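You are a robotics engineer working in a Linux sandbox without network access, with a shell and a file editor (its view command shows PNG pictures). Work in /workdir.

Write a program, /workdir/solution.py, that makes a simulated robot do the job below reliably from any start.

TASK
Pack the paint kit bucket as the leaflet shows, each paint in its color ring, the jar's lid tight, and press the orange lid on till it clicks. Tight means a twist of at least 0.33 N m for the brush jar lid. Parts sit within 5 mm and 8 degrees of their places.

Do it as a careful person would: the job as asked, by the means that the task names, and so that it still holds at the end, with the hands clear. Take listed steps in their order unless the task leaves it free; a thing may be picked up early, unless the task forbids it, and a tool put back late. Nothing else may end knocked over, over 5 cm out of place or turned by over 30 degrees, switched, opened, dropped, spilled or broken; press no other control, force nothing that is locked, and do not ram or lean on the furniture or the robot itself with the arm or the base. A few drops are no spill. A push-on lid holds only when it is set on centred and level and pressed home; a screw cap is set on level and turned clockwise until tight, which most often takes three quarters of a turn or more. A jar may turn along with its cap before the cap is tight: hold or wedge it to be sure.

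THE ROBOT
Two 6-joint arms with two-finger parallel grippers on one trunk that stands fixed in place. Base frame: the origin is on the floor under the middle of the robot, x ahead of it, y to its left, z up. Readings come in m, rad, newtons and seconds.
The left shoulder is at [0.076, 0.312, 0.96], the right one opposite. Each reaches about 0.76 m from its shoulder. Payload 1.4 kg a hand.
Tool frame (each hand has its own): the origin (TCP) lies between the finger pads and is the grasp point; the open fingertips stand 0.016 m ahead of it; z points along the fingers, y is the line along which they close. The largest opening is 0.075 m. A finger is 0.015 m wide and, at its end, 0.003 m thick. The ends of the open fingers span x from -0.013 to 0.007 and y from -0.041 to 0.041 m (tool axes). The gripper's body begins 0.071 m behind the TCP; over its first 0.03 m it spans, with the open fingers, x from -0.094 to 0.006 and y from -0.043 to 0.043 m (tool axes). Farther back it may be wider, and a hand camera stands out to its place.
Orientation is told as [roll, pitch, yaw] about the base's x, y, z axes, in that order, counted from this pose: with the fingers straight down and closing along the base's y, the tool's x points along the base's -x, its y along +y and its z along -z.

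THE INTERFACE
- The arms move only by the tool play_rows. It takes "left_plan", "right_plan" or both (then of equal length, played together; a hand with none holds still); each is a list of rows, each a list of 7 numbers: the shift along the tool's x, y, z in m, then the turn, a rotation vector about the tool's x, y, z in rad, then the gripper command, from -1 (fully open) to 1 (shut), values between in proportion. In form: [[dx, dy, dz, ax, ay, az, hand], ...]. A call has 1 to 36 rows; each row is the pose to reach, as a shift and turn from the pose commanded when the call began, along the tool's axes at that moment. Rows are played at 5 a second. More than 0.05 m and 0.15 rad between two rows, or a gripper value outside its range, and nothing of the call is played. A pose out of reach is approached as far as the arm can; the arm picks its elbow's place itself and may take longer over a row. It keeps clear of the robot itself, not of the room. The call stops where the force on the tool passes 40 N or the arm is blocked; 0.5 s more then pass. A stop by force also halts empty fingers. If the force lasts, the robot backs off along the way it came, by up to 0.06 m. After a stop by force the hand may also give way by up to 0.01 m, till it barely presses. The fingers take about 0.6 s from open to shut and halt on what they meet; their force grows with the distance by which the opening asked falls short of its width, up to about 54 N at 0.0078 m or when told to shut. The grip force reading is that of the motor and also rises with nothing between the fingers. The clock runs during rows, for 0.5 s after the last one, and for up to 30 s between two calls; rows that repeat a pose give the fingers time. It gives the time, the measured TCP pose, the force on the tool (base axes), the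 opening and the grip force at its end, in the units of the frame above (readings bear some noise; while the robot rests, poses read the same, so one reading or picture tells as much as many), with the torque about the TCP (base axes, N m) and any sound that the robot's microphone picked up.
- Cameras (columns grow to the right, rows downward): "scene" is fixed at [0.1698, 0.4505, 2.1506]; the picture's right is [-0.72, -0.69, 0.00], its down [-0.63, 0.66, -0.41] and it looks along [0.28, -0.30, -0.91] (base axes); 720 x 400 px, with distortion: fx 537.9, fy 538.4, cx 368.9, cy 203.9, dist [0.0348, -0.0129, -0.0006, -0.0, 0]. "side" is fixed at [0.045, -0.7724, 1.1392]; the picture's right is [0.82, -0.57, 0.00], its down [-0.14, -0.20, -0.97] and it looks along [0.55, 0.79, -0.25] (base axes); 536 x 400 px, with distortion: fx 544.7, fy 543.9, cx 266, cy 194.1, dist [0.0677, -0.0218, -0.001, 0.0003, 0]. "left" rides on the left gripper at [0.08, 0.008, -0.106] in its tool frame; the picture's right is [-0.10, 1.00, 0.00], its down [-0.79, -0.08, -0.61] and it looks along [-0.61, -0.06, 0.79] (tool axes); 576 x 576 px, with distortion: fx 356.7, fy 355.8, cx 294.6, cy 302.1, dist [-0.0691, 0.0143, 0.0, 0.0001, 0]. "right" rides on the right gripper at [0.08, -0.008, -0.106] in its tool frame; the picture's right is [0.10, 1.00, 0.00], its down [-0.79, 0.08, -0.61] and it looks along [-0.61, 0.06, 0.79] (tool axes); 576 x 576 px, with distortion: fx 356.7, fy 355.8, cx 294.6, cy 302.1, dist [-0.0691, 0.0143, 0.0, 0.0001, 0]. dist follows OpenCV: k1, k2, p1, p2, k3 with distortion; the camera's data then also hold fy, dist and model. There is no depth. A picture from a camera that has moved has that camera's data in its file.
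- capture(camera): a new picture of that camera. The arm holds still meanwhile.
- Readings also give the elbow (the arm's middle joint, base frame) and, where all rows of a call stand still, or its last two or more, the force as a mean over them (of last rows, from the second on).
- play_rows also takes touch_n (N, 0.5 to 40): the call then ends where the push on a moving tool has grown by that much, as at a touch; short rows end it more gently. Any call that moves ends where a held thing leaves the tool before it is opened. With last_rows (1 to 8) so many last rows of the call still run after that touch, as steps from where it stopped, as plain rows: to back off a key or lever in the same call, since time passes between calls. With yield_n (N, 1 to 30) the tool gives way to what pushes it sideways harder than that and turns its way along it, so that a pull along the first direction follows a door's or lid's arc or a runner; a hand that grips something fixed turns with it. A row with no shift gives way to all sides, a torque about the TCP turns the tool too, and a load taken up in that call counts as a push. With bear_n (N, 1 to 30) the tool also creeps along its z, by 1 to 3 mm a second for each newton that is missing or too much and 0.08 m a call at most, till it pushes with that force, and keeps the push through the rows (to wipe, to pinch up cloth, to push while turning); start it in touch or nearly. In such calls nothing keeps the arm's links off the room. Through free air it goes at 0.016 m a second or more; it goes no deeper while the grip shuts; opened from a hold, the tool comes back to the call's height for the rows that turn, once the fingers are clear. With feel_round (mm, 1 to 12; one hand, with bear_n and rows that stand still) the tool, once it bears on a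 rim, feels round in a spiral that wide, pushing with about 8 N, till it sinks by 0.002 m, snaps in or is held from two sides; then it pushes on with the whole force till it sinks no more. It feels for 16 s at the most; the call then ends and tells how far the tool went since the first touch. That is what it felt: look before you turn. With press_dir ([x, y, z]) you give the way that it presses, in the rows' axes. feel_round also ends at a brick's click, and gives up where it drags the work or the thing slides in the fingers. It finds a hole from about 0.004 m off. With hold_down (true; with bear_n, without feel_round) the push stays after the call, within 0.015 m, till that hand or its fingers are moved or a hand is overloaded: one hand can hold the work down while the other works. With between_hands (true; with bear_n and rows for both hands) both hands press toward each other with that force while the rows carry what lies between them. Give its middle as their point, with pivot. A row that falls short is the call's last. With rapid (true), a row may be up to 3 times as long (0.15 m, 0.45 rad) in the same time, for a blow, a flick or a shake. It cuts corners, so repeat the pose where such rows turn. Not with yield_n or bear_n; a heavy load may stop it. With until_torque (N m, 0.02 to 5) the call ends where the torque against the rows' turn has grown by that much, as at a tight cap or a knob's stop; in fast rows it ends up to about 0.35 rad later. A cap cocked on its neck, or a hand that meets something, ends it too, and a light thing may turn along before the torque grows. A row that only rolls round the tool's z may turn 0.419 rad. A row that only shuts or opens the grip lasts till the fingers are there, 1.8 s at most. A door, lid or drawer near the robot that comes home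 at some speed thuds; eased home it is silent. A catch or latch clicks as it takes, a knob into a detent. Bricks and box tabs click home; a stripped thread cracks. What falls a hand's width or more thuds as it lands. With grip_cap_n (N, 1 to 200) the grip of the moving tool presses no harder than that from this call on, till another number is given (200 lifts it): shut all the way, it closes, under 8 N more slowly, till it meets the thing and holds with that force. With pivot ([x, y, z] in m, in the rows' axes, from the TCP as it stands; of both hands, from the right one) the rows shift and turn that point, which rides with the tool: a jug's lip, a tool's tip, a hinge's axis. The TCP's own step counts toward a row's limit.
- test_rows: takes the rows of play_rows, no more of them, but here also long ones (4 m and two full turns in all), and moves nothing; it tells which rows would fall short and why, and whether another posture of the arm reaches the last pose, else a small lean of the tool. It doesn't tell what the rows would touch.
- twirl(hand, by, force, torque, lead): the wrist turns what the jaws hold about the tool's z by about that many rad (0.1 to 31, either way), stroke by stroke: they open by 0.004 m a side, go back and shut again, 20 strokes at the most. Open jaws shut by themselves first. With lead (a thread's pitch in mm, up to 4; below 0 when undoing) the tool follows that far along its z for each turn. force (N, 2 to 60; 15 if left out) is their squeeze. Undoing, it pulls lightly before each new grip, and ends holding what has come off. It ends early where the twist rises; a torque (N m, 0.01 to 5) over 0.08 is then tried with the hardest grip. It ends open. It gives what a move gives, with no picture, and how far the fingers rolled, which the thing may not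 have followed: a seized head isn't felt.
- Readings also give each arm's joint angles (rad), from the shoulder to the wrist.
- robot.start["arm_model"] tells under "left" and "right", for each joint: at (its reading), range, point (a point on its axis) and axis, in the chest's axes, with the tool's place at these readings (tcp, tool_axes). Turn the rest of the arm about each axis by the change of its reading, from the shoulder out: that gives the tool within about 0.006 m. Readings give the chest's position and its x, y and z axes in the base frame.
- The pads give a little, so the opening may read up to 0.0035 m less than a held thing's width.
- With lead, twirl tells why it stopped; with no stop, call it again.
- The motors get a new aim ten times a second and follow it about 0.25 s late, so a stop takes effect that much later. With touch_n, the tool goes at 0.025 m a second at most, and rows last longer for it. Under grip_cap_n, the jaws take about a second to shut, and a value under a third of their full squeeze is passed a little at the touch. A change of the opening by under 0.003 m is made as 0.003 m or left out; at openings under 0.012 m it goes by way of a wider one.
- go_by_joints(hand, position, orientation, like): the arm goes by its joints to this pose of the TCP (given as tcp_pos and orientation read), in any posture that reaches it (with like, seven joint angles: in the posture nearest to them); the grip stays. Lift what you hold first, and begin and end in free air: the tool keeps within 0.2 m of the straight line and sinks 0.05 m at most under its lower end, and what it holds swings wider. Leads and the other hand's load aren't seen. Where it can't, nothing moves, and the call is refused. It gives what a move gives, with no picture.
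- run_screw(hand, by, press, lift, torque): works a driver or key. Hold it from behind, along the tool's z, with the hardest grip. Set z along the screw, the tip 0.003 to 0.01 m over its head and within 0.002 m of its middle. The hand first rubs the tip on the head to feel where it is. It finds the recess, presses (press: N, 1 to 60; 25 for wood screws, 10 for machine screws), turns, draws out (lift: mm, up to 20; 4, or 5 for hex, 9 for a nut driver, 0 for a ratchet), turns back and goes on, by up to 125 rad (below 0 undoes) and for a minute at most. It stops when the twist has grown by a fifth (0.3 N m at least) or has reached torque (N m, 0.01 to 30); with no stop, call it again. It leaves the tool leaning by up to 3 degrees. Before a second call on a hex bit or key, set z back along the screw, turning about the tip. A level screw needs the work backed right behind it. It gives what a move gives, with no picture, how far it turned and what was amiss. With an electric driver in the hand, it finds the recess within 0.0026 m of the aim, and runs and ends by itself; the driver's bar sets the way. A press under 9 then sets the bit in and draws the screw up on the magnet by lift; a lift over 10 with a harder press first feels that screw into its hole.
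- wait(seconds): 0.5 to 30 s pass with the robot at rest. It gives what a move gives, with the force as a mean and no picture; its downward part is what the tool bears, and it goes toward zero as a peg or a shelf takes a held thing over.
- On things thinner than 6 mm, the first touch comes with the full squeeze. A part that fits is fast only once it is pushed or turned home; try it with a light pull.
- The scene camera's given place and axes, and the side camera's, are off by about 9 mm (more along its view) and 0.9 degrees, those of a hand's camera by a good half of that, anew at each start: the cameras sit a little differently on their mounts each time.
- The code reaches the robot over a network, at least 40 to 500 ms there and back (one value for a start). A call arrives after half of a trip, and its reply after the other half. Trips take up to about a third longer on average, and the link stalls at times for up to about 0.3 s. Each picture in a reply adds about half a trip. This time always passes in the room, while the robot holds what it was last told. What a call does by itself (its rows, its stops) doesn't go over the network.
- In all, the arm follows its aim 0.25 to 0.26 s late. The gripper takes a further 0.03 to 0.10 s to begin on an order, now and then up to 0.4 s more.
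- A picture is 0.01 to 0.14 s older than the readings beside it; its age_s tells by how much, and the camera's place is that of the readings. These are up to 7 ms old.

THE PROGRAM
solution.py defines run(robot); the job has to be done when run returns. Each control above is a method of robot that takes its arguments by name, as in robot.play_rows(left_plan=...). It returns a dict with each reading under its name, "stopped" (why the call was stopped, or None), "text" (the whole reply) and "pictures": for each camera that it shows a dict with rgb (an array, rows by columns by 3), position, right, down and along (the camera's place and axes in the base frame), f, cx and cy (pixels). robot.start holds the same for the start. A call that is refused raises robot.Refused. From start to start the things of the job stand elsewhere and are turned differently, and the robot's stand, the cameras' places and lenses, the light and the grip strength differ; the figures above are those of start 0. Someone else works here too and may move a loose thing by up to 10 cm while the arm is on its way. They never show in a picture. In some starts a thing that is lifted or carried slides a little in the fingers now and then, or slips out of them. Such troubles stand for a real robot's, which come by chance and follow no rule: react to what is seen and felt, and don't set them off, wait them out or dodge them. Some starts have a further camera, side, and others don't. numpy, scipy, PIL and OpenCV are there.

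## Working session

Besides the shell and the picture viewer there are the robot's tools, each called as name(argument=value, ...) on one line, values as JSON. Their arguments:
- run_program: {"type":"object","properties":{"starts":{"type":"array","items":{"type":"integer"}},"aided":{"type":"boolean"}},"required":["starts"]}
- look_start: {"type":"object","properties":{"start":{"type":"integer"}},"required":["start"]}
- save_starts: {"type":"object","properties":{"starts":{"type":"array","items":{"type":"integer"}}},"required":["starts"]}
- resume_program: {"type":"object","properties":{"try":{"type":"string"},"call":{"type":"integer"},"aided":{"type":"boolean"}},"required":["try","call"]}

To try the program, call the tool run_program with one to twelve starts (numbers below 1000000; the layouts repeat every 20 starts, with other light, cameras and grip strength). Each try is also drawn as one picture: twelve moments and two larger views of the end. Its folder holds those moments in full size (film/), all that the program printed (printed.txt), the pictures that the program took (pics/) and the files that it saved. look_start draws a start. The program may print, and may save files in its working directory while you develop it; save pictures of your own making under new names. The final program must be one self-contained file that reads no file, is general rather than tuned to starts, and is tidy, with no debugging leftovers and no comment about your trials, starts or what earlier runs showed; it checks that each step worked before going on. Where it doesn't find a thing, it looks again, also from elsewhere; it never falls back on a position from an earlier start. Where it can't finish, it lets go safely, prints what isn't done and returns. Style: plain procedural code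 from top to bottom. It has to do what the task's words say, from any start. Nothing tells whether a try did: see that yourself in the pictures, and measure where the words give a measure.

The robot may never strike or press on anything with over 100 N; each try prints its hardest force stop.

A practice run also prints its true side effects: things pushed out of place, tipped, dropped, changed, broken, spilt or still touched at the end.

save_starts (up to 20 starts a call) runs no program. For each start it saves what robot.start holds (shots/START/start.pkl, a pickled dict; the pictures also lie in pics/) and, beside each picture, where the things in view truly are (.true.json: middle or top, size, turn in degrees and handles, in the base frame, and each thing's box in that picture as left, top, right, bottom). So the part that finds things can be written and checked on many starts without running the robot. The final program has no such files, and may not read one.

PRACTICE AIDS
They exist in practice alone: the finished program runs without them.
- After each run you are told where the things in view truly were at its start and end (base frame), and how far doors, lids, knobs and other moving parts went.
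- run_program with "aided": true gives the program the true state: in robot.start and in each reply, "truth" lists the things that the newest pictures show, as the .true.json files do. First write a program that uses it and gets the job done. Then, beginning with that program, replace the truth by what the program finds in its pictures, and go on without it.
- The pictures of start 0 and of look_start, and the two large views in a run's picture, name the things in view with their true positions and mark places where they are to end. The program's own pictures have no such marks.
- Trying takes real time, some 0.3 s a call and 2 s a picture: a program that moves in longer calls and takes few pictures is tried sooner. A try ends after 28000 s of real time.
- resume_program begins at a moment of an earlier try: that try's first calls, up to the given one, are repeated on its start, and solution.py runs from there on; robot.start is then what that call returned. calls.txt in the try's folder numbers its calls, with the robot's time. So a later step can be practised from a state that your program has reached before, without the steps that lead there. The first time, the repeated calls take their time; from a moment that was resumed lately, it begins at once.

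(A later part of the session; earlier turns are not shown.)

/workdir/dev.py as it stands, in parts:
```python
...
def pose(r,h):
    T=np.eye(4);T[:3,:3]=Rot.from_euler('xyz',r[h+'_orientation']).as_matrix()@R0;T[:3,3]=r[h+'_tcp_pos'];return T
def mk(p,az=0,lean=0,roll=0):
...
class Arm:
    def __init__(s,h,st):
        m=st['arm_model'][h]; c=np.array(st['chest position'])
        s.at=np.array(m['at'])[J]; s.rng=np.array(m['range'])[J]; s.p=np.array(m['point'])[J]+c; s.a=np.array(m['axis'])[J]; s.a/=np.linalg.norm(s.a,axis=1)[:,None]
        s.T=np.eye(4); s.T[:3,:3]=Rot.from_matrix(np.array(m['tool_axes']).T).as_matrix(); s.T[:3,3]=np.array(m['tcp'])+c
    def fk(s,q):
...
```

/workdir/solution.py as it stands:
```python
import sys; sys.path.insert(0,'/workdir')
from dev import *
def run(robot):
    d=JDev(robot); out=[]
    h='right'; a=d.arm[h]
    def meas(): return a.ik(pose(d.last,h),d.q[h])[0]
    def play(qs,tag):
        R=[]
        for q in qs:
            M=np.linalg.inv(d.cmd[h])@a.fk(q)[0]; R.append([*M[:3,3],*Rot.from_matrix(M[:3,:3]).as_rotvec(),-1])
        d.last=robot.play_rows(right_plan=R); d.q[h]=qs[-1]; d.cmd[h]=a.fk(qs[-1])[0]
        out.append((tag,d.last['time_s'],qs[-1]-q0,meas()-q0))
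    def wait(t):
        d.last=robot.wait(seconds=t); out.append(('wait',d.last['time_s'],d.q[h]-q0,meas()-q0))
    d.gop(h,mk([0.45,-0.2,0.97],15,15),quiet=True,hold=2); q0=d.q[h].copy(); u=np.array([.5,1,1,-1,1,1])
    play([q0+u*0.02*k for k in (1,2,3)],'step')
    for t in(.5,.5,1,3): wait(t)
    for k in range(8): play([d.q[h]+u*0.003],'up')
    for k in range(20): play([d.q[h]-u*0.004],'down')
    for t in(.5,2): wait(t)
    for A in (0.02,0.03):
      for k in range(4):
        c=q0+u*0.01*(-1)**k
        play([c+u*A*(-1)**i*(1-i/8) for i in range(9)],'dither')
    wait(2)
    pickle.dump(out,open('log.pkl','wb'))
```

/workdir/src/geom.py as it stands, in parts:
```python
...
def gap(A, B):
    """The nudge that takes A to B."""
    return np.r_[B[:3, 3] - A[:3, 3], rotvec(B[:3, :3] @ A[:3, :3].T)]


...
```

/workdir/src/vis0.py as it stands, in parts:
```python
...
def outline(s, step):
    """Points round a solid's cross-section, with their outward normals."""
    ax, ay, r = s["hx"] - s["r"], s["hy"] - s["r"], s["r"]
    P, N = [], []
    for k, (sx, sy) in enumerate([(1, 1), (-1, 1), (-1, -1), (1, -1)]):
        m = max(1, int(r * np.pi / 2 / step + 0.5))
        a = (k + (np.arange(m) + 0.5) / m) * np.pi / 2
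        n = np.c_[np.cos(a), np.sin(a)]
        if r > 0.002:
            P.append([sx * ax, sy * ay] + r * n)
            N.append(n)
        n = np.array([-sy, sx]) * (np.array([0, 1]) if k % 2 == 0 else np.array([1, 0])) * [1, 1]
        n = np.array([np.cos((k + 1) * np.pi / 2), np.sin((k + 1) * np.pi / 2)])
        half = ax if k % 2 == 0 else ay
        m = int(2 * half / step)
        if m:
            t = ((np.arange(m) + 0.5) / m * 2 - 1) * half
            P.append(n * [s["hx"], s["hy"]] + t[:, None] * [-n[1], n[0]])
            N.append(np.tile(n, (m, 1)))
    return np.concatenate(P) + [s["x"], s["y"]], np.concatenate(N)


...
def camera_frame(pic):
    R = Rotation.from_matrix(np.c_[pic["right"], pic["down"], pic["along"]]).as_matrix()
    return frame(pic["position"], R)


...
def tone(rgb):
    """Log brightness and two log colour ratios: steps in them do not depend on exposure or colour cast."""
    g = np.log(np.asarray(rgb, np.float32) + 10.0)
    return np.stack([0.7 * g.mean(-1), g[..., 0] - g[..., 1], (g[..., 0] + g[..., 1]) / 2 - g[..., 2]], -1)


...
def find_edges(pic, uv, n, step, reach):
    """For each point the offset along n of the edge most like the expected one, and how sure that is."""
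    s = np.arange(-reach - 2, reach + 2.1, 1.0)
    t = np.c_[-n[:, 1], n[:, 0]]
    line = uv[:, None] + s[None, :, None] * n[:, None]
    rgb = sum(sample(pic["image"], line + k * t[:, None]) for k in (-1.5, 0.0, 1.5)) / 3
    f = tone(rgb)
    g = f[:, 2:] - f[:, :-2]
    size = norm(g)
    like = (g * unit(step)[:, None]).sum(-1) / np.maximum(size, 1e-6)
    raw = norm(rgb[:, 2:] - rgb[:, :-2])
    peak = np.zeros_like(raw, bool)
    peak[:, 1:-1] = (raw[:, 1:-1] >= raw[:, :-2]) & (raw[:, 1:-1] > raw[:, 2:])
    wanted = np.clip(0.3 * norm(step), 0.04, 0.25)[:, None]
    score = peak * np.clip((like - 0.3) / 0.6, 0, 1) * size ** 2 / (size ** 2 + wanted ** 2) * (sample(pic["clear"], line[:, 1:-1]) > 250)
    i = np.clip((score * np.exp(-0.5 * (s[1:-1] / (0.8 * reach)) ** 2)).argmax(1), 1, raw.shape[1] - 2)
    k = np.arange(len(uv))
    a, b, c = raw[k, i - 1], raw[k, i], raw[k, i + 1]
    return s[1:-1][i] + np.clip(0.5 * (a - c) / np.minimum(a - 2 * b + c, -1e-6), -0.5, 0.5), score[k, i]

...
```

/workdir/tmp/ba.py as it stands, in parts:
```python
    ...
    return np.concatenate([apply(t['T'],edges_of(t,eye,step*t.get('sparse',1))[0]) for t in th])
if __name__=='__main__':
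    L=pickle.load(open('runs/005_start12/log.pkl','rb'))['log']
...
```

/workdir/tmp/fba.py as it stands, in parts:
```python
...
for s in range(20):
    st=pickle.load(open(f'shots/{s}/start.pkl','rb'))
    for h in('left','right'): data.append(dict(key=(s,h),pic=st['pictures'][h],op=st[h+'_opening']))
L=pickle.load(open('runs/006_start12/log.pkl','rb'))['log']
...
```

```bash
cd /workdir
rm src/geom.py src/vis0.py src/shapes0.py
cat > src/a_geom.py <<'E'
"""Packs the paint kit bucket in the order of its leaflet.

Every thing is a small model of prisms. Each picture is matched to the models' edges, and one Kalman filter
keeps the poses of the things together with the errors of the arms and cameras. The world frame is the base
frame lowered or raised so that the mat lies at z = 0.
"""
from types import SimpleNamespace as Record

import cv2
import numpy as np
from scipy.spatial.transform import Rotation

MM = 0.001
DEG = np.pi / 180
X, Y, Z = np.eye(3)
HANDS = ("left", "right")


# ---------------------------------------------------------------- frames

def frame(p=(0, 0, 0), R=np.eye(3)):
    p, R = np.asarray(p, float), np.asarray(R)
    T = np.zeros(np.broadcast_shapes(p.shape[:-1], R.shape[:-2]) + (4, 4))
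    T[..., :3, :3], T[..., :3, 3], T[..., 3, 3] = R, p, 1
    return T


def turn(v):
    """Rotation matrices of rotation vectors."""
    v = np.array(v, float)
    return Rotation.from_rotvec(v.reshape(-1, 3)).as_matrix().reshape(v.shape + (3,))


def spin(axis, angle):
    return frame(R=turn(np.multiply.outer(angle, axis)))


def rotvec(R):
    return Rotation.from_matrix(R[..., :3, :3].reshape(-1, 3, 3)).as_rotvec().reshape(R.shape[:-2] + (3,))


def inv(T):
    return np.linalg.inv(T)


def apply(T, P):
    if T.ndim == 2:
        return np.asarray(P) @ T[:3, :3].T + T[:3, 3]
    return np.asarray(P) @ np.swapaxes(T[..., :3, :3], -1, -2) + T[..., None, :3, 3]


def nudged(T, d):
    """T shifted by d[:3] and turned about its own origin by d[3:], both in the outer axes."""
    return frame(T[..., :3, 3] + d[..., :3], turn(d[..., 3:]) @ T[..., :3, :3])


def gap(A, B):
    """The nudge that takes A to B."""
    return np.concatenate([B[..., :3, 3] - A[..., :3, 3], rotvec(B @ inv(A))], -1)


def raised(T, dz):
    return frame(np.multiply.outer(dz, Z)) @ T


def norm(v):
    return np.linalg.norm(v, axis=-1)


def unit(v):
    return v / np.maximum(norm(v), 1e-12)[..., None]


def wrap(a, period=2 * np.pi):
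    return (a + period / 2) % period - period / 2


def yaw_of(T):
    return np.arctan2(T[1, 0] - T[0, 1], T[0, 0] + T[1, 1])


def tilt_of(T):
    return np.arccos(np.clip(T[2, 2], -1, 1))


def between(a, b, n):
    """n even steps from a to b, without a."""
    return a + np.multiply.outer(np.arange(1, n + 1) / n, np.subtract(b, a))
E
cat > src/b_shapes.py <<'E'
# ---------------------------------------------------------------- the parts of the kit (sizes in mm)

GREY, WHITE, BLACK = (125, 125, 125), (205, 205, 200), (28, 28, 30)
WOOD, SLATE, ORANGE, TEAL = (205, 160, 105), (72, 84, 98), (215, 88, 32), (25, 140, 140)
PAINTS = dict(yellow=(205, 175, 28), orange=(215, 100, 22), red=(190, 32, 36),
              purple=(110, 50, 160), blue=(32, 72, 175), green=(40, 125, 52))
HOLES = dict(jar=(-36, -68, 22.3), varnish=(38, -68, 19.3),
             yellow=(-39, -23, 16.4), orange=(-39, 23, 16.4), red=(-39, 69, 16.4),
             purple=(39, -23, 16.4), blue=(39, 23, 16.4), green=(39, 69, 16.4))
LYING = frame((0, 0, 8 * MM), turn(-X * np.pi / 2))


def solid(colour, hx, hy, r, z0, z1, x=0, y=0, holes=(), T=np.eye(4), edges="tbs"):
    """An upright prism over a rounded rectangle. edges names its visible outlines: top, bottom, sides."""
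    hx, hy, r, z0, z1, x, y = np.array([hx, hy, r, z0, z1, x, y]) * MM
    a = np.linspace(0, 2 * np.pi, 24, endpoint=False)
    n = np.c_[np.cos(a), np.sin(a), 0 * a]
    d = np.abs(n[:, 0]) * (hx - r) + np.abs(n[:, 1]) * (hy - r) + r + n[:, 0] * x + n[:, 1] * y
    return Record(colour=np.array(colour, float), half=np.array([hx, hy]), r=r, z0=z0, z1=z1, mid=np.array([x, y]),
                  holes=holes, edges=edges, T=T, normals=np.r_[n, [Z, -Z]], offsets=np.r_[d, z1, -z0])


def disc(colour, r, z0, z1, x=0, y=0, **more):
    return solid(colour, r, r, r, z0, z1, x, y, **more)


def kit_shapes():
    """The solids of each thing, about the middle of its foot, with y along its length."""
    def bore(name, edges):
        x, y, r = HOLES[name]
        return disc((110, 80, 50), r, 4, 200, x, y, edges=edges)

    def well(edges):
        return solid(WHITE, 69, 99, 21, 2.5, 200, edges=edges)

    def mouth(edges):
        return disc((45, 62, 72), 17, 3, 200, edges=edges)

    shade = np.multiply(SLATE, 0.7)
    shapes = dict(
        mat=[solid(GREY, 188.6, 439.3, 0, -3, 0, edges="t")],
        lid=[solid(ORANGE, 84, 114, 36, 0, 11), solid(ORANGE, 6, 47, 3, 11, 39)],
        caddy=[solid(WOOD, 66, 96, 21, 0, 28, holes=[bore(n, "" if n in PAINTS else "t") for n in HOLES]),
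               solid(WOOD, 5.8, 40.5, 5.7, 28, 84),
               *[disc(c, 21.5, 28, 28.3, *HOLES[n][:2], holes=[bore(n, "t")], edges="t") for n, c in PAINTS.items()]],
        tray=[solid(SLATE, 74.5, 104.5, 27, 0, 11.5,
                    holes=[*[solid(shade, 15.4, 77.6, 0, 3, 200, x, edges="t") for x in (-46, 46)],
                           *[disc(shade, 17.7, 3, 200, 0, y, edges="t") for y in (-66, 66)]]),
              solid(SLATE, 4.6, 28, 1, 11.5, 34)],
        bucket=[solid(WHITE, 79.5, 109.5, 31, 90, 134, edges="ts",
                      holes=[solid(WHITE, 76.7, 106.7, 28, 96, 200, edges="t"), well("")]),
                solid(WHITE, 71.5, 101.5, 23, 0, 96, holes=[well("tb")], edges="bs")],
        cap=[disc(TEAL, 22.5, 0, 16)],
        varnish=[disc(WHITE, 18, 0, 56, edges="bs"), disc(WHITE, 15.5, 56, 61.5, edges=""), disc(BLACK, 15.5, 61.5, 82)],
        jar=[disc((90, 125, 145), 21, 0, 62, holes=[mouth("")], edges="bs"),
             disc((120, 160, 185), 19.1, 62, 76, holes=[mouth("t")], edges="ts")])
    for name, c in PAINTS.items():
        shapes[name] = [disc(c, 15, 0, 14.7, edges="bs"), disc(WHITE, 15, 14.7, 40.4),
                        disc(c, 15, 40.4, 56, edges="s"), disc(c, 12.8, 56, 82, edges="ts")]
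    for k in "12":
        shapes["brush " + k] = [disc(WOOD, 7.5, -75, 25.3, T=LYING), solid(BLACK, 13, 8, 1, 25.3, 63, T=LYING, edges="bs"),
                                solid(BLACK, 13, 3, 1, 63, 75, T=LYING, edges="t")]
        shapes["dauber " + k] = [disc((210, 185, 55), 16, 0, 12), disc(WOOD, 6.9, 12, 30)]
    return shapes


def outline(s, step):
    """Points round a solid's cross-section, with their outward normals."""
    core = s.half - s.r
    P, N = [], []
    for k, corner in enumerate([(1, 1), (-1, 1), (-1, -1), (1, -1)]):
        if s.r > 2 * MM:
            m = max(1, round(s.r * np.pi / 2 / step))
            a = (k + (np.arange(m) + 0.5) / m) * np.pi / 2
            N.append(np.c_[np.cos(a), np.sin(a)])
            P.append(corner * core + s.r * N[-1])
        m = int(2 * core[k % 2] / step)
        n = np.array([np.cos((k + 1) * np.pi / 2), np.sin((k + 1) * np.pi / 2)])
        t = ((np.arange(m) + 0.5) / max(m, 1) * 2 - 1) * core[k % 2]
        N.append(np.tile(n, (m, 1)))
        P.append(n * s.half + t[:, None] * [-n[1], n[0]])
    return np.concatenate(P) + s.mid, np.concatenate(N)


def skin_of(shape):
    """Points spread over a thing's sides."""
    P = []
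    for s in shape:
        ring = outline(s, min(12 * MM, s.half.min()))[0] if s.z1 - s.z0 > MM else np.zeros((0, 2))
        for z in np.linspace(s.z0, s.z1, 2 + int((s.z1 - s.z0) / 0.03)):
            P.append(apply(s.T, np.c_[ring, np.full(len(ring), z)]))
    return np.concatenate(P)


def outside(s, P):
    """How far points lie outside a solid; negative inside."""
    q = np.abs(P[:, :2] - s.mid) - (s.half - s.r)
    side = norm(np.maximum(q, 0)) + np.minimum(q.max(1), 0) - s.r
    ends = np.maximum(s.z0 - P[:, 2], P[:, 2] - s.z1)
    d = np.hypot(np.maximum(side, 0), np.maximum(ends, 0)) + np.minimum(np.maximum(side, ends), 0)
    for hole in s.holes:
        d = np.maximum(d, -outside(hole, P))
    return d


def room(things, P, far=0.04):
    """How far points P (..., 3) lie from the nearest of these things, up to far."""
    flat = P.reshape(-1, 3)
    d = np.full(len(flat), far)
    for t in things:
        local = apply(inv(t.T), flat)
        k = np.flatnonzero(((local > t.low - far) & (local < t.high + far)).all(1))
        for s in t.shape if len(k) else ():
            d[k] = np.minimum(d[k], outside(s, apply(inv(s.T), local[k])))
    return d.reshape(P.shape[:-1])


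def span(s, eye, D):
    """Where rays enter and leave a solid, and the normals that face them there."""
    slope = D @ s.normals.T
    t = (s.offsets - s.normals @ eye) / np.where(np.abs(slope) < 1e-9, 1e-9, slope)
    near, far = np.where(slope < 0, t, -9.0), np.where(slope < 0, 9.0, t)
    return near.max(1), far.min(1), s.normals[near.argmax(1)], -s.normals[far.argmin(1)]


def cast(things, eye, D):
    """Distance, expected colour and owner of what unit rays D from the eye meet first."""
    depth, owner = np.full(len(D), 9.0), np.full(len(D), -1)
    colour = np.tile([110.0, 135.0, 118.0] if any(t.name == "mat" for t in things) else np.array(GREY, float), (len(D), 1))
    for index, thing in enumerate(things):
        for s in thing.shape:
            T = thing.T @ s.T
            origin, along = apply(inv(T), eye), D @ T[:3, :3]
            mid, size = np.r_[s.mid, (s.z0 + s.z1) / 2] - origin, norm(np.r_[s.half, (s.z1 - s.z0) / 2])
            k = np.flatnonzero((mid @ mid - (along @ mid) ** 2 < size ** 2) & (along @ mid > -size))
            if not len(k):
                continue
            t0, t1, n, _ = span(s, origin, along[k])
            c = np.tile(s.colour, (len(k), 1))
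            for hole in s.holes:
                h0, h1, _, wall = span(hole, origin, along[k])
                m = (h0 <= t0 + 1e-6) & (h1 > t0)
                t0[m], n[m], c[m] = h1[m], wall[m], hole.colour
            m = (t0 < t1) & (t0 > 0) & (t0 < depth[k])
            light = 0.72 + 0.28 * (n[m] @ T[2, :3])
            depth[k[m]], colour[k[m]], owner[k[m]] = t0[m], c[m] * light[:, None], index
    return depth, colour, owner


def edges_of(thing, eye, step):
    """Points and tangents, in the thing's own frame, of the edges that may show from the eye."""
    P, D = [], []
    for s in thing.shape:
        e = apply(inv(thing.T @ s.T), eye)[:2]
        points, tangents = [np.zeros((0, 3))], [np.zeros((0, 3))]
        for part in (s, *s.holes):
            p, n = outline(part, step)
            for letter, z in (("t", min(part.z1, s.z1)), ("b", part.z0)):
                if letter in part.edges:
                    points.append(np.c_[p, np.full(len(p), z)])
                    tangents.append(np.c_[-n[:, 1], n[:, 0], np.zeros(len(p))])
            corners = np.array([(1, 1), (-1, 1), (-1, -1), (1, -1)]) * (part.half - part.r) + part.mid
            v, ahead = corners - e, np.arctan2(*(part.mid - e)[::-1])
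            for side in (1, -1) if "s" in part.edges and norm(v).min() > part.r * 1.05 else ():
                a = wrap(np.arctan2(v[:, 1], v[:, 0]) - ahead) + side * np.arcsin(part.r / norm(v))
                i = np.argmax(side * a)
                q = corners[i] + side * part.r * np.array([-np.sin(a[i] + ahead), np.cos(a[i] + ahead)])
                m = max(1, int((part.z1 - part.z0) / step))
                points.append(np.c_[np.tile(q, (m, 1)), part.z0 + (np.arange(m) + 0.5) / m * (part.z1 - part.z0)])
                tangents.append(np.tile(Z, (m, 1)))
        P.append(apply(s.T, np.concatenate(points)))
        D.append(np.concatenate(tangents) @ s.T[:3, :3].T)
    return np.concatenate(P), np.concatenate(D)
E
cat > src/c_state.py <<'E'
# ---------------------------------------------------------------- the arms' model

JOINTS = [0, 1, 3, 4, 5, 6]
DOWN = frame(R=np.diag([-1.0, 1.0, -1.0]))
PLAY = np.array([7, 24, 13, 9, 11, 10]) * 1e-3
STIFFNESS = np.array([80, 80, 80, 10, 10, 10])


def new_arm(start, hand):
    model, chest = start["arm_model"][hand], np.array(start["chest position"])
    arm = Record(name=hand, zero=np.array(model["at"])[JOINTS], limits=np.array(model["range"])[JOINTS],
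                 points=np.array(model["point"])[JOINTS] + chest, axes=unit(np.array(model["axis"])[JOINTS]),
                 tool=frame(model["tcp"] + chest, turn(rotvec(np.transpose(model["tool_axes"])))))
    arm.limits[2, 0] = 0.42
    arm.skews = np.cross(np.eye(3), arm.axes[:, None])
    arm.q, arm.aim, arm.way = arm.zero.copy(), arm.zero.copy(), np.zeros(6)
    arm.opening, arm.grip, arm.holds, arm.mount_support = start[hand + "_opening"], -1.0, None, 0.0
    picture = start["pictures"][hand]
    arm.given_mount = arm.mount = inv(tool_reading(start, hand)) @ camera_frame(picture)
    return arm


def tool_reading(reply, hand):
    return frame(reply[hand + "_tcp_pos"], Rotation.from_euler("xyz", reply[hand + "_orientation"]).as_matrix()) @ DOWN


def chain(arm, q):
    """The tool's pose, and each joint's point and axis, for joint angles q (..., 6)."""
    R, t = np.tile(np.eye(3), q.shape[:-1] + (1, 1)), np.zeros(q.shape[:-1] + (3,))
    points, axes = [], []
    for j, K in enumerate(arm.skews):
        points.append(R @ arm.points[j] + t)
        axes.append(R @ arm.axes[j])
        a = (q[..., j] - arm.zero[j])[..., None, None]
        R = R @ (np.eye(3) + np.sin(a) * K + (1 - np.cos(a)) * K @ K)
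        t = points[-1] - R @ arm.points[j]
    return frame(t, R) @ arm.tool, np.stack(points, -2), np.stack(axes, -2)


def solve(arm, goal, near=None):
    """Joint angles for tool poses as the motors read them, and their least distance from a joint's limit."""
    goal = goal.reshape(-1, 4, 4)
    if near is None:
        bearing = np.arctan2(*(goal[:, :2, 3] - arm.points[0, :2]).T[::-1])
        q = np.tile([0, 0.7, 1.0, 1.0, np.pi / 2, 0], (len(goal), 1))
        q[:, 0], q[:, 5] = bearing, wrap(bearing - np.arctan2(-goal[:, 0, 1], goal[:, 1, 1]))
    else:
        q = near + np.zeros((len(goal), 6))
    for _ in range(16):
        T, points, axes = chain(arm, q)
        miss = gap(T, goal) * [1, 1, 1, 0.2, 0.2, 0.2]
        if np.abs(miss).max() < 1e-6:
            break
        J = np.concatenate([np.cross(axes, T[:, None, :3, 3] - points), 0.2 * axes], -1)
        step = (J @ np.linalg.solve(np.swapaxes(J, 1, 2) @ J + 2e-5 * np.eye(6), miss[..., None]))[..., 0]
        q = q + step / np.maximum(1, np.abs(step).max(1) / 0.4)[:, None]
        q[:, 2] = np.maximum(q[:, 2], 0.2)
    margin = np.minimum(q - arm.limits[:, 0], arm.limits[:, 1] - q).min(1)
    return q, np.where(norm(miss) < MM, margin, -1)


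def bends(arm, q, way):
    """What each joint's true angle depends on: a constant, the weight that it bears and the way it last turned."""
    T, points, axes = chain(arm, q)
    masses = [(points[..., 1, :] + points[..., 2, :]) / 2, (points[..., 2, :] + points[..., 3, :]) / 2,
              points[..., 4, :], points[..., 5, :], T[..., :3, :] @ [-0.04, 0, -0.09, 1]]
    torque = 0
    for k, (p, weight) in enumerate(zip(masses, (14, 10, 4.5, 3.5, 6.5))):
        torque = torque + (np.cross(p[..., None, :] - points, -weight * Z) * axes).sum(-1) * (np.arange(6) <= k + 1)
    return np.stack([np.ones_like(q), torque, way + 0 * q], -2)


# ---------------------------------------------------------------- what is known, and how well

ON_MAT = np.array([1, 1, 0.04, 0.15, 0.15, 12])
SHAKE = np.array([1, 1, 1, 4, 4, 4]) * 1e-3


def add_slot(w, spread, mean=0.0):
    """Appends unknowns to the filter and returns their indices."""
    slot = len(w.x) + np.arange(len(spread))
    w.x = np.r_[w.x, mean + np.zeros(len(spread))]
    w.P = np.pad(w.P, (0, len(spread)))
    w.P[slot, slot] = np.square(spread)
    return slot


def new_world(robot):
    start = robot.start
    w = Record(robot=robot, x=np.zeros(0), P=np.zeros((0, 0)), level=0.75, arms={}, cameras={}, things={},
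               random=np.random.default_rng(0), reply=start)
    w.base = add_slot(w, [0, 0, 0.04, 0.002, 0.002, 0])
    for hand in HANDS:
        arm = w.arms[hand] = new_arm(start, hand)
        arm.joint_slot = add_slot(w, np.array([[10, 15, 15, 35, 35, 35], [0, 2, 3, 10, 8, 8], [1.5, 1, 1, 2, 2, 2]]).ravel() * 1e-3,
                                  np.r_[np.zeros(12), -3, -0.7, -0.7, -2, -2.5, -2.5] * 1e-3)
        arm.slots = [add_slot(w, [0.003] * 3 + [0.006] * 3) for _ in range(2)] + [add_slot(w, SHAKE)]
    for name, picture in start["pictures"].items():
        if name not in HANDS:
            w.cameras[name] = Record(local=camera_frame(picture), slot=add_slot(w, [0.012] * 3 + [0.016] * 3))
    for name, shape in kit_shapes().items():
        skin = skin_of(shape)
        w.things[name] = Record(name=name, shape=shape, skin=skin, low=skin.min(0), high=skin.max(0), parent=None,
                                local=np.eye(4), T=np.eye(4), slot=add_slot(w, np.zeros(6)), known=False, packed=False)
    return w


def follow(node, local, slot, x):
    """A frame that rides on another: its pose, and how its twist depends on the unknowns."""
    T, G = node[0] @ nudged(local, x[slot]), node[1].copy()
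    R = node[0][:3, :3]
    G[:3, slot[:3]] += R
    G[3:, slot[3:]] += R
    G[:3, slot[3:]] += np.cross(T[:3, 3], R.T).T
    return T, G


def node_of(w, name, x):
    """Pose and twist dependence of the world (None), the base, a hand, a fixed camera or a thing."""
    if name is None:
        return np.eye(4), np.zeros((6, len(x)))
    if name == "base":
        return follow(node_of(w, None, x), frame(-w.level * Z), w.base, x)
    if name in w.cameras:
        return follow(node_of(w, "base", x), w.cameras[name].local, w.cameras[name].slot, x)
    if name in w.things:
        thing = w.things[name]
        return follow(node_of(w, thing.parent, x), thing.local, thing.slot, x)
    arm, base = w.arms[name], node_of(w, "base", x)
    factors = bends(arm, arm.q, arm.way)
    T, points, axes = chain(arm, arm.q + (factors * x[arm.joint_slot].reshape(3, 6)).sum(0))
    node = follow(base, T, arm.slots[0], x)
    node[1][:, arm.joint_slot] += np.tile(np.c_[np.cross(apply(base[0], points), axes), axes].T, 3) * factors.ravel()
    for slot in arm.slots[1:]:
        node = follow(node, np.eye(4), slot, x)
    return node


def refresh(w, x):
    """Brings the poses of the hands and things in line with the unknowns x."""
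    for name, item in (*w.arms.items(), *w.things.items()):
        item.T, item.G = node_of(w, name, x)


def true_tool(w, arm, q):
    """Where the tool truly is at the readings q (..., 6)."""
    q = q + (bends(arm, q, arm.way) * w.x[arm.joint_slot].reshape(3, 6)).sum(-2)
    inner = nudged(np.eye(4), w.x[arm.slots[1]]) @ nudged(np.eye(4), w.x[arm.slots[2]])
    return node_of(w, "base", w.x)[0] @ nudged(chain(arm, q)[0], w.x[arm.slots[0]]) @ inner


def reach(w, arm, T, near=None):
    """The readings at which the tool truly is at the poses T, and their margin to the joints' limits."""
    inner = nudged(np.eye(4), w.x[arm.slots[1]]) @ nudged(np.eye(4), w.x[arm.slots[2]])
    q, margin = solve(arm, nudged(inv(node_of(w, "base", w.x)[0]) @ T @ inv(inner), -w.x[arm.slots[0]]), near)
    error, reading = w.x[arm.joint_slot].reshape(3, 6), q
    for _ in range(2):
        reading = q - (bends(arm, reading, arm.way) * error).sum(-2)
    return reading, np.where(margin < 0, margin, np.minimum(reading - arm.limits[:, 0], arm.limits[:, 1] - reading).min(1))


def loosen(w, slot, spread):
    w.P[slot, slot] += np.square(spread)


def put(w, name, parent, T, spread):
    """Takes a thing to be at T, give or take spread (mm, mrad; in the parent's axes), riding on the parent."""
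    thing = w.things[name]
    thing.parent, thing.local, thing.known = parent, inv(node_of(w, parent, w.x)[0]) @ T, True
    w.x[thing.slot], w.P[thing.slot, :], w.P[:, thing.slot] = 0, 0, 0
    loosen(w, thing.slot, np.multiply(spread, 1e-3))
    refresh(w, w.x)


def known(w, but=()):
    return [t for t in w.things.values() if t.known and t.name not in but]
E
cat > src/d_sight.py <<'E'
# ---------------------------------------------------------------- pictures

FINGER = np.array([(-42.5, 1.3, -31.1), (-16.5, -0.2, -0.9), (-4.2, -0.1, 13.4), (5.8, 0, 13.7),
                   (7.3, 2.2, 13.3), (8, 6.6, -15), (8.7, 20.8, -50.9)]) * MM
FINGER_ROOT = np.array([(-66, 2, -57), (8.7, 24, -58), (8.7, 26, -72), (8.7, 2, -72), (-66, 2, -72)]) * MM


def camera_frame(picture):
    return frame(picture["position"], turn(rotvec(np.c_[picture["right"], picture["down"], picture["along"]])))


def project(pic, C, P):
    """Pixels of points P for the picture's lens standing at C."""
    Q = ((P - C[:3, 3]) @ C[:3, :3]).astype(P.dtype)
    z = np.maximum(Q[..., 2], 1e-3)
    x, y = Q[..., 0] / z, Q[..., 1] / z
    k1, k2, p1, p2 = pic.dist[:4].tolist()
    r = np.minimum(x * x + y * y, 2.0)
    g = 1 + k1 * r + k2 * r * r
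    return np.stack([x * g + 2 * p1 * x * y + p2 * (r + 2 * x * x),
                     y * g + 2 * p2 * x * y + p1 * (r + 2 * y * y)], -1) * np.diag(pic.K)[:2] + pic.K[:2, 2]


def rays(pic, C, uv):
    xy = cv2.undistortPoints(uv.reshape(-1, 1, 2), pic.K, pic.dist)[:, 0]
    return unit(np.c_[xy, np.ones(len(xy))]) @ C[:3, :3].T


def sample(image, uv):
    flat = np.asarray(uv, np.float32).reshape(len(uv), -1, 2)
    return cv2.remap(image, flat, None, cv2.INTER_LINEAR, borderMode=cv2.BORDER_REPLICATE).reshape(uv.shape[:-1] + image.shape[2:])


def tone(rgb):
    """Log brightness and two log colour ratios: steps in them do not depend on exposure or colour cast."""
    g = np.log(np.asarray(rgb, np.float32) + 10)
    return np.stack([0.7 * g.mean(-1), g[..., 0] - g[..., 1], (g[..., 0] + g[..., 1]) / 2 - g[..., 2]], -1)


def on_fingers(P, opening):
    """Points given for one finger, with y from its pad outward, placed on both."""
    return [(P + Y * opening / 2) * [1, side, 1] for side in (1, -1)]


def prepare(w, camera, picture):
    """A picture made ready for matching, with the hand's own gripper masked out."""
    image = cv2.GaussianBlur(picture["rgb"].astype(np.float32), (0, 0), 0.6)
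    pic = Record(camera=camera, image=image, tones={}, dist=np.array(picture.get("dist", np.zeros(5)), float),
                 K=np.array([[picture["f"], 0, picture["cx"]], [0, picture.get("fy", picture["f"]), picture["cy"]], [0, 0, 1]]))
    clear = np.zeros(image.shape[:2], np.uint8)
    clear[1:-1, 1:-1] = 1
    if camera in HANDS:
        arm = w.arms[camera]
        if arm.mount_support < 0.85 and arm.opening > 0.07:
            find_mount(arm, pic)
        body = np.array([(x, y, z) for x in (-90, 10) for y in (-62, 62) for z in (-70, -100)]) * MM
        for part in (*on_fingers(np.r_[FINGER, FINGER_ROOT], arm.opening), body):
            cv2.fillConvexPoly(clear, cv2.convexHull(project(pic, arm.mount, part).round().astype(np.int32)), 0)
    pic.clear = cv2.erode(clear, np.ones((7, 7), np.uint8)).astype(np.float32)
    return pic


def find_mount(arm, pic):
    """Finds where a hand's camera truly sits from the outline of the open fingers."""
    corners = [between(a, b, 2 * n)[::2] for a, b, n in zip(FINGER, FINGER[1:], (10, 8, 4, 1, 8, 16))]
    tangent = np.concatenate([np.tile(b - a, (len(c), 1)) for a, b, c in zip(FINGER, FINGER[1:], corners)])
    P, D = np.concatenate(on_fingers(np.concatenate(corners), arm.opening)), np.r_[tangent, tangent * [-1, 1, -1]]
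    along = unit(project(pic, arm.given_mount, P + 1e-3 * D) - project(pic, arm.given_mount, P))
    n, grey = np.c_[along[:, 1], -along[:, 0]], pic.image.mean(-1)
    shifts = np.mgrid[-18:19:1.5, -12:13:1.5, -18:19:1.5].reshape(3, -1).T * MM
    uv = project(pic, arm.given_mount, P - shifts[:, None])
    rise = np.clip(np.log((sample(grey, uv + 3 * n) + 10) / (sample(grey, uv - 3 * n) + 10)), -0.2, 0.5)
    d = np.r_[shifts[rise.mean(1).argmax()], 0, 0, 0]
    prior = np.diag(1 / np.square([0.006] * 3 + [0.004] * 3))
    for width in (5, 3, 2, 2):
        uv, s = project(pic, nudged(arm.given_mount, d), P), np.arange(-width - 1, width + 1.1, 0.5)
        line = sample(grey, uv[:, None] + s[:, None] * n[:, None])
        slope = line[:, 2:] - line[:, :-2]
        offset = s[1:-1][slope.argmax(1)]
        weight = np.clip((slope.max(1) - 2) / 4, 0, 1) / (1 + (2 * offset / width) ** 2)
        J = np.stack([((project(pic, nudged(arm.given_mount, d + e), P) - uv) * n).sum(1) / 1e-5 for e in np.eye(6) * 1e-5], 1)
        d = d + np.linalg.solve((J.T * weight) @ J + prior, (J.T * weight) @ offset - prior @ d)
    if weight.mean() > arm.mount_support:
        arm.mount, arm.mount_support = nudged(arm.given_mount, d), weight.mean()


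def camera_node(w, camera, x):
    T, G = node_of(w, camera, x)
    return (T @ w.arms[camera].mount if camera in HANDS else T), G


def visible_edges(pic, C, things, among, count=None):
    """Edge points of things that should show among the others, each with the step in tone expected across it."""
    eye, found = C[:3, 3], []
    for thing in things:
        pitch = np.clip(norm(thing.T[:3, 3] - eye) / pic.K[0, 0] * 3, 3 * MM, 5 * MM) * (1 + 5 * thing.high[1])
        local, tangent = edges_of(thing, eye, pitch)
        P = apply(thing.T, local)
        uv = project(pic, C, P)
        k = np.flatnonzero(((P - eye) @ C[:3, 2] > 0.03) & (sample(pic.clear, uv) > 0.99))
        along = unit(project(pic, C, P[k] + 1e-4 * tangent[k] @ thing.T[:3, :3].T) - uv[k])
        found.append((np.full(len(k), [t.name for t in among].index(thing.name)), local[k], P[k], uv[k], along[:, ::-1] * [-1, 1]))
    who, local, P, uv, n = (np.concatenate(column) for column in zip(*found))
    k, step = np.zeros(0, int), np.zeros((0, 3))
    if len(who):
        hits = cast(among, eye, rays(pic, C, np.r_[uv + 0.8 * n, uv - 0.8 * n]))
        depth, colour, owner = (a.reshape(2, len(who), *a.shape[1:]) for a in hits)
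        step, beyond = tone(colour[0]) - tone(colour[1]), depth - norm(P - eye)
        k = np.flatnonzero((beyond.min(0) > -0.012) & (np.abs(beyond).min(0) < 0.012) & (owner == who).any(0) & (norm(step) > 0.06))
    if count and len(k) > count:
        k = k[np.linspace(0, len(k) - 1, count).astype(int)]
    names = np.array([t.name for t in among])
    return Record(who=names[who[k]], local=local[k], P=P[k], n=n[k], step=step[k])


def likeness(pic, C, P, edges, width, keep=slice(None)):
    """For each set of places P (sets, points, 3) of the edge points, how well the picture agrees, up to 1."""
    if width not in pic.tones:
        pic.tones[width] = tone(cv2.GaussianBlur(pic.image, (0, 0), 0.4 * width))
    uv, n, step = project(pic, C, P.astype(np.float32)), edges.n[keep], edges.step[keep].astype(np.float32)
    seen = sample(pic.tones[width], uv + width * n) - sample(pic.tones[width], uv - width * n)
    like = 2 * np.einsum("spc,pc->sp", seen, step) / (np.einsum("spc,spc->sp", seen, seen) + (step ** 2).sum(-1) + 0.02)
    return (like * sample(pic.clear, uv)).mean(1)


def best_twist(w, pic, C, edges, keep, spread):
    """The small motion of some edge points, drawn from a covariance of twists, that suits the picture best."""
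    values, vectors = np.linalg.eigh(spread)
    root, P = vectors * np.sqrt(np.maximum(values, 0)), edges.P[keep]
    stray = max(norm(project(pic, C, P + t[:3] + np.cross(t[3:], P)) - project(pic, C, P)).mean() for t in root.T)
    best, scale = np.zeros(6), 1.2
    while stray * scale > 1.5:
        draws = np.r_[[best], best + scale * w.random.normal(size=(1500 if stray * scale > 6 else 300, 6))]
        twists = draws @ root.T
        moved = apply(frame(twists[:, :3], turn(twists[:, 3:])) if len(P) < 0 else frame(twists[:, :3], np.eye(3) + np.cross(np.eye(3), twists[:, None, 3:])), P)
        width = 8 if stray * scale > 20 else 4 if stray * scale > 6 else 2
        best = draws[(likeness(pic, C, moved, edges, width, keep) - 0.002 * (draws ** 2).sum(1)).argmax()]
        scale *= 0.4
    return root @ best


def find_edges(pic, uv, n, step, width):
    """For each point the offset along n of the edge most like the expected one, and how sure that is."""
    s = np.arange(-width - 2, width + 2.1)
    line = uv[:, None] + s[:, None] * n[:, None]
    rgb = sum(sample(pic.image, line + k * n[:, None, ::-1] * [-1, 1]) for k in (-1.5, 0, 1.5)) / 3
    tones = tone(rgb)
    seen, raw = tones[:, 2:] - tones[:, :-2], norm(rgb[:, 2:] - rgb[:, :-2])
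    size = norm(seen)
    like = (seen * unit(step)[:, None]).sum(-1) / np.maximum(size, 1e-6)
    peak = np.pad((raw[:, 1:-1] >= raw[:, :-2]) & (raw[:, 1:-1] > raw[:, 2:]), ((0, 0), (1, 1)))
    wanted = np.clip(0.3 * norm(step), 0.04, 0.25)[:, None]
    score = peak * np.clip((like - 0.3) / 0.6, 0, 1) * size ** 2 / (size ** 2 + wanted ** 2) * (sample(pic.clear, line[:, 1:-1]) > 0.99)
    i = np.clip((score * np.exp(-0.5 * (s[1:-1] / (0.8 * width)) ** 2)).argmax(1), 1, raw.shape[1] - 2)
    k = np.arange(len(uv))
    a, b, c = raw[k, i - 1], raw[k, i], raw[k, i + 1]
    return s[1:-1][i] + np.clip(0.5 * (a - c) / np.minimum(a - 2 * b + c, -1e-6), -0.5, 0.5), score[k, i]


def rough_fit(w, pic):
    """A first guess of the unknowns: the camera is lined up with the scene, then each unsure thing by itself."""
    x, things = w.x.copy(), known(w)
    C, view = camera_node(w, pic.camera, x)
    standing = [t for t in things if t.parent not in HANDS]
    edges = visible_edges(pic, C, standing, things, 250)
    if len(edges.who) > 20:
        G = np.mean([w.things[name].G for name in edges.who], 0) - view
        spread = G @ w.P @ G.T
        x += w.P @ G.T @ np.linalg.solve(spread + 1e-10 * np.eye(6), best_twist(w, pic, C, edges, slice(None), spread))
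    for thing in things:
        own = w.P[np.ix_(thing.slot, thing.slot)]
        if np.trace(own[:3, :3]) > (1.5 * MM) ** 2:
            refresh(w, x)
            C, G = camera_node(w, pic.camera, x)[0], thing.G[:, thing.slot]
            edges = visible_edges(pic, C, [thing], things, 80)
            if len(edges.who) > 12:
                x[thing.slot] += np.linalg.solve(G, best_twist(w, pic, C, edges, slice(None), G @ own @ G.T))
    return x


def fit(w, pic):
    """Updates the filter from a picture. Returns the share of each thing's edges that was found, and their number."""
    x, things, widths = rough_fit(w, pic), known(w), (6, 4, 3, 2, 2) if pic.camera in HANDS else (3, 2, 2)
    for i, width in enumerate(widths):
        refresh(w, x)
        C, view = camera_node(w, pic.camera, x)
        if i % 2 == 0:
            edges = visible_edges(pic, C, things, things)
        H, pull, support = np.zeros_like(w.P), np.zeros(len(x)), {}
        for name in np.unique(edges.who):
            k, thing = edges.who == name, w.things[name]
            P, n = apply(thing.T, edges.local[k]), edges.n[k]
            uv = project(pic, C, P)
            offset, sure = find_edges(pic, uv, n, edges.step[k], width)
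            weight = sure / (1 + (offset / (0.4 * width)) ** 2)
            support[name] = ((sure > 0.3) & (np.abs(offset) < 0.6 * width)).mean(), len(P)
            weight *= np.clip((support[name][0] - 0.25) / 0.2, 0, 1) / (1 + weight.sum() / 60)
            g = np.stack([((project(pic, C, P + e) - uv) * n).sum(1) / 1e-5 for e in np.eye(3) * 1e-5], 1)
            J, G = np.c_[g, np.cross(P, g)] / 0.8, thing.G - view
            H += G.T @ ((J.T * weight) @ J) @ G
            pull += G.T @ ((J.T * weight) @ offset) / 0.8
        after = np.linalg.solve(np.eye(len(x)) + w.P @ H, w.P)
        x = w.x + after @ (pull + H @ (x - w.x))
    w.x, w.P = x, (after + after.T) / 2
    refresh(w, x)
    return support


def take_picture(w, camera):
    return prepare(w, camera, w.robot.capture(camera=camera)["pictures"][camera])


def look(w, camera):
    """Takes a picture and learns from it."""
    if camera in HANDS:
        loosen(w, w.arms[camera].slots[2], 0.25 * SHAKE)
    for thing in known(w):
        if thing.parent in HANDS:
            loosen(w, thing.slot, np.array([1, 0.1, 1, 2, 15, 2]) * 1e-3)
        else:
            loosen(w, thing.slot, ON_MAT * 1e-4)
    pic = take_picture(w, camera)
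    pic.support = fit(w, pic)
    return pic


# ---------------------------------------------------------------- searching for things

TURNS = dict(mat=2, lid=2, tray=2, bucket=2, caddy=1)


def symmetry(name):
    """In how many turns about its upright axis a thing is the same; 24 stands for round."""
    return TURNS.get(name, 1 if name.startswith("brush") else 24)


def search(w, pic, name, centre, radius, rest=np.eye(4)):
    """The poses on the mat, within a radius (x, y) of a centre, that suit the picture best, with their likeness."""
    thing, C = w.things[name], camera_node(w, pic.camera, w.x)[0]
    probe = Record(**vars(thing))
    size = norm(np.ptp(apply(rest, thing.skin), axis=0)[:2]) / 2
    pixel = norm(np.r_[centre, 0] - C[:3, 3]) / pic.K[0, 0]
    pitch = 4 * MM if size < 0.06 else 6 * MM if size < 0.2 else 10 * MM
    width = max(1.5, round(0.8 * pitch / pixel))
    period = 2 * np.pi / (symmetry(name) if rest[2, 2] > 0.9 else 1)
    yaws = np.arange(0, period, 2 * pitch / size) if period > 1 else [0.0]
    tile = min(0.12 * pixel / 0.002, 0.2) * (1 if size < 0.06 else 3)
    anchors = [centre[i] + (np.arange(m) + 0.5 - m / 2) * 2 * radius[i] / m for i, m in enumerate(np.ceil(2 * np.array(radius) / tile))]
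    shifts = np.stack(np.meshgrid(*[np.arange(-r / len(a), r / len(a), pitch) for r, a in zip(radius, anchors)], [0]), -1).reshape(-1, 3)
    others, found = known(w, (name, "mat")), []
    for anchor in np.stack(np.meshgrid(*anchors, [0]), -1).reshape(-1, 3):
        free = shifts[room(others, anchor + shifts + 8 * MM * Z) > (0.01 if name != "mat" else -1)]
        for yaw in yaws if len(free) else ():
            probe.T = frame(anchor) @ spin(Z, yaw) @ rest
            edges = visible_edges(pic, C, [probe], [probe], 40 if size < 0.06 else 70)
            if len(edges.who) > 12:
                like = likeness(pic, C, edges.P + free[:, None], edges, width)
                found.append((like.max(), frame(free[like.argmax()]) @ probe.T))
    return sorted(found, key=lambda f: -f[0])
E
cat > build.py <<'E'
import sys,glob
parts=[open(f).read().rstrip('\n') for f in sorted(glob.glob('/workdir/src/[a-y]_*.py'))]
open('/workdir/lib.py','w').write('\n\n\n'.join(parts)+'\n')
if len(sys.argv)>1 and sys.argv[1]=='final': open('/workdir/solution.py','w').write('\n\n\n'.join(parts)+'\n')
elif len(sys.argv)>1:
    parts.append(open('/workdir/src/z_dev.py').read())
    for a in sys.argv[1:]:
        if a.endswith('.py'): parts.append(open(a).read())
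        elif '=' in a: parts.append(a)
    open('/workdir/solution.py','w').write('\n\n\n'.join(parts)+'\n')
E
python3 build.py
cat > tmp/tsearch.py <<'E'
import sys,pickle,time; sys.path.insert(0,'/workdir')
from lib import *
np.set_printoptions(precision=1,suppress=True,linewidth=200)
POS=dict(caddy=(.505,-.29),red=(.455,.253),orange=(.525,.385),yellow=(.455,.385),green=(.525,.253),blue=(.455,.187),purple=(.455,.319),varnish=(.525,.319),jar=(.525,.187),tray=(.68,-.295),cap=(.455,.13),lid=(.665,.285),mat=(.5885,-.005),bucket=(.631,-.005))
POS.update({'brush 1':(.445,-.01),'brush 2':(.5,-.01),'dauber 1':(.45,-.14),'dauber 2':(.515,-.14)})
if __name__=='__main__':
  for s in map(int,sys.argv[1:]):
    st=pickle.load(open(f'shots/{s}/start.pkl','rb')); w=new_world(Record(start=st)); refresh(w,w.x)
    for h in HANDS: prepare(w,h,st['pictures'][h])
    pic=prepare(w,'scene',st['pictures']['scene']); out=[]
    for n in w.things:
        t=time.time(); F=search(w,pic,n,(0.58,0),(0.25,0.52) if n!='mat' else (0.15,0.15)); T=F[0][1]
        other=next((f[0] for f in F if norm(f[1][:2,3]-T[:2,3])>0.03),0)
        put(w,n,None,T,ON_MAT*10); k=min([m for m in POS if m.split()[0]==n.split()[0]],key=lambda m:norm(T[:2,3]-POS[m]))
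        out.append(f"{n}:{F[0][0]:.2f}/{other:.2f} {(T[:2,3]-POS[k])*1e3} {np.degrees(yaw_of(T)):.0f} {time.time()-t:.1f}s")
    print(s,[round(w.arms[h].mount_support,2) for h in HANDS],'; '.join(out))
E
time python3 tmp/tsearch.py 0 1
```

```text
0 [np.float64(0.84), np.float64(0.81)] mat:0.32/0.15 [-8.5  5. ] 0 0.5s; lid:0.55/0.29 [-11.    8.3] 0 3.1s; caddy:0.40/0.18 [-13.  -2.] 0 5.8s; tray:0.53/0.28 [-8. -3.] 0 2.6s; bucket:0.41/0.21 [-13.   -0.3] 178 2.7s; cap:0.39/0.29 [-13.    4.3] 0 0.1s; varnish:0.26/0.24 [ -55.  -265.3] 0 0.2s; jar:0.67/0.39 [-16.3   3.3] 0 0.2s; yellow:0.52/0.40 [-17.    6.4] 0 0.1s; orange:0.42/0.24 [-16.3   6.4] 0 0.1s; red:0.28/0.24 [-17.    5.9] 0 0.1s; purple:0.36/0.21 [-17.    3.9] 0 0.2s; blue:0.26/0.24 [-17.    3.3] 0 0.2s; green:0.32/0.20 [-12.3   5.9] 0 0.2s; brush 1:0.76/0.49 [-14.    4.7] 0 1.9s; dauber 1:0.47/0.45 [-12.   -2.9] 0 0.1s; brush 2:0.75/0.42 [-13.    4.7] 0 2.2s; dauber 2:0.45/0.18 [-10.3  -2.9] 0 0.2s
1 [np.float64(0.86), np.float64(0.73)] mat:0.38/0.10 [ -8.5 -15. ] 0 0.6s; lid:0.67/0.27 [-11. -15.] 180 3.5s; caddy:0.40/0.13 [-13. -14.] 0 8.2s; tray:0.43/0.23 [-14.  -9.] 0 3.4s; bucket:0.34/0.22 [-13. -11.] 0 4.7s; cap:0.49/0.26 [-13. -14.] 0 0.2s; varnish:0.49/0.40 [ -87. -291.] 0 0.2s; jar:0.70/0.65 [ -35. -167.] 0 0.2s; yellow:0.47/0.46 [-13.  -14.3] 0 0.2s; orange:0.49/0.47 [-12.3 -14.3] 0 0.2s; red:0.50/0.47 [-13.  -15.7] 0 0.3s; purple:0.49/0.34 [-13.  -13.7] 0 0.3s; blue:0.67/0.30 [-13. -15.] 0 0.3s; green:0.42/0.20 [-12.3 -15.7] 0 0.3s; brush 1:0.73/0.39 [-13. -12.] 0 3.6s; dauber 1:0.45/0.45 [-12.  -13.3] 0 0.3s; brush 2:0.73/0.37 [-14. -12.] 0 3.6s; dauber 2:0.45/0.38 [-14.3 -13.3] 0 0.3s
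real	0m52.084s
user	0m56.434s
sys	0m1.650s
```

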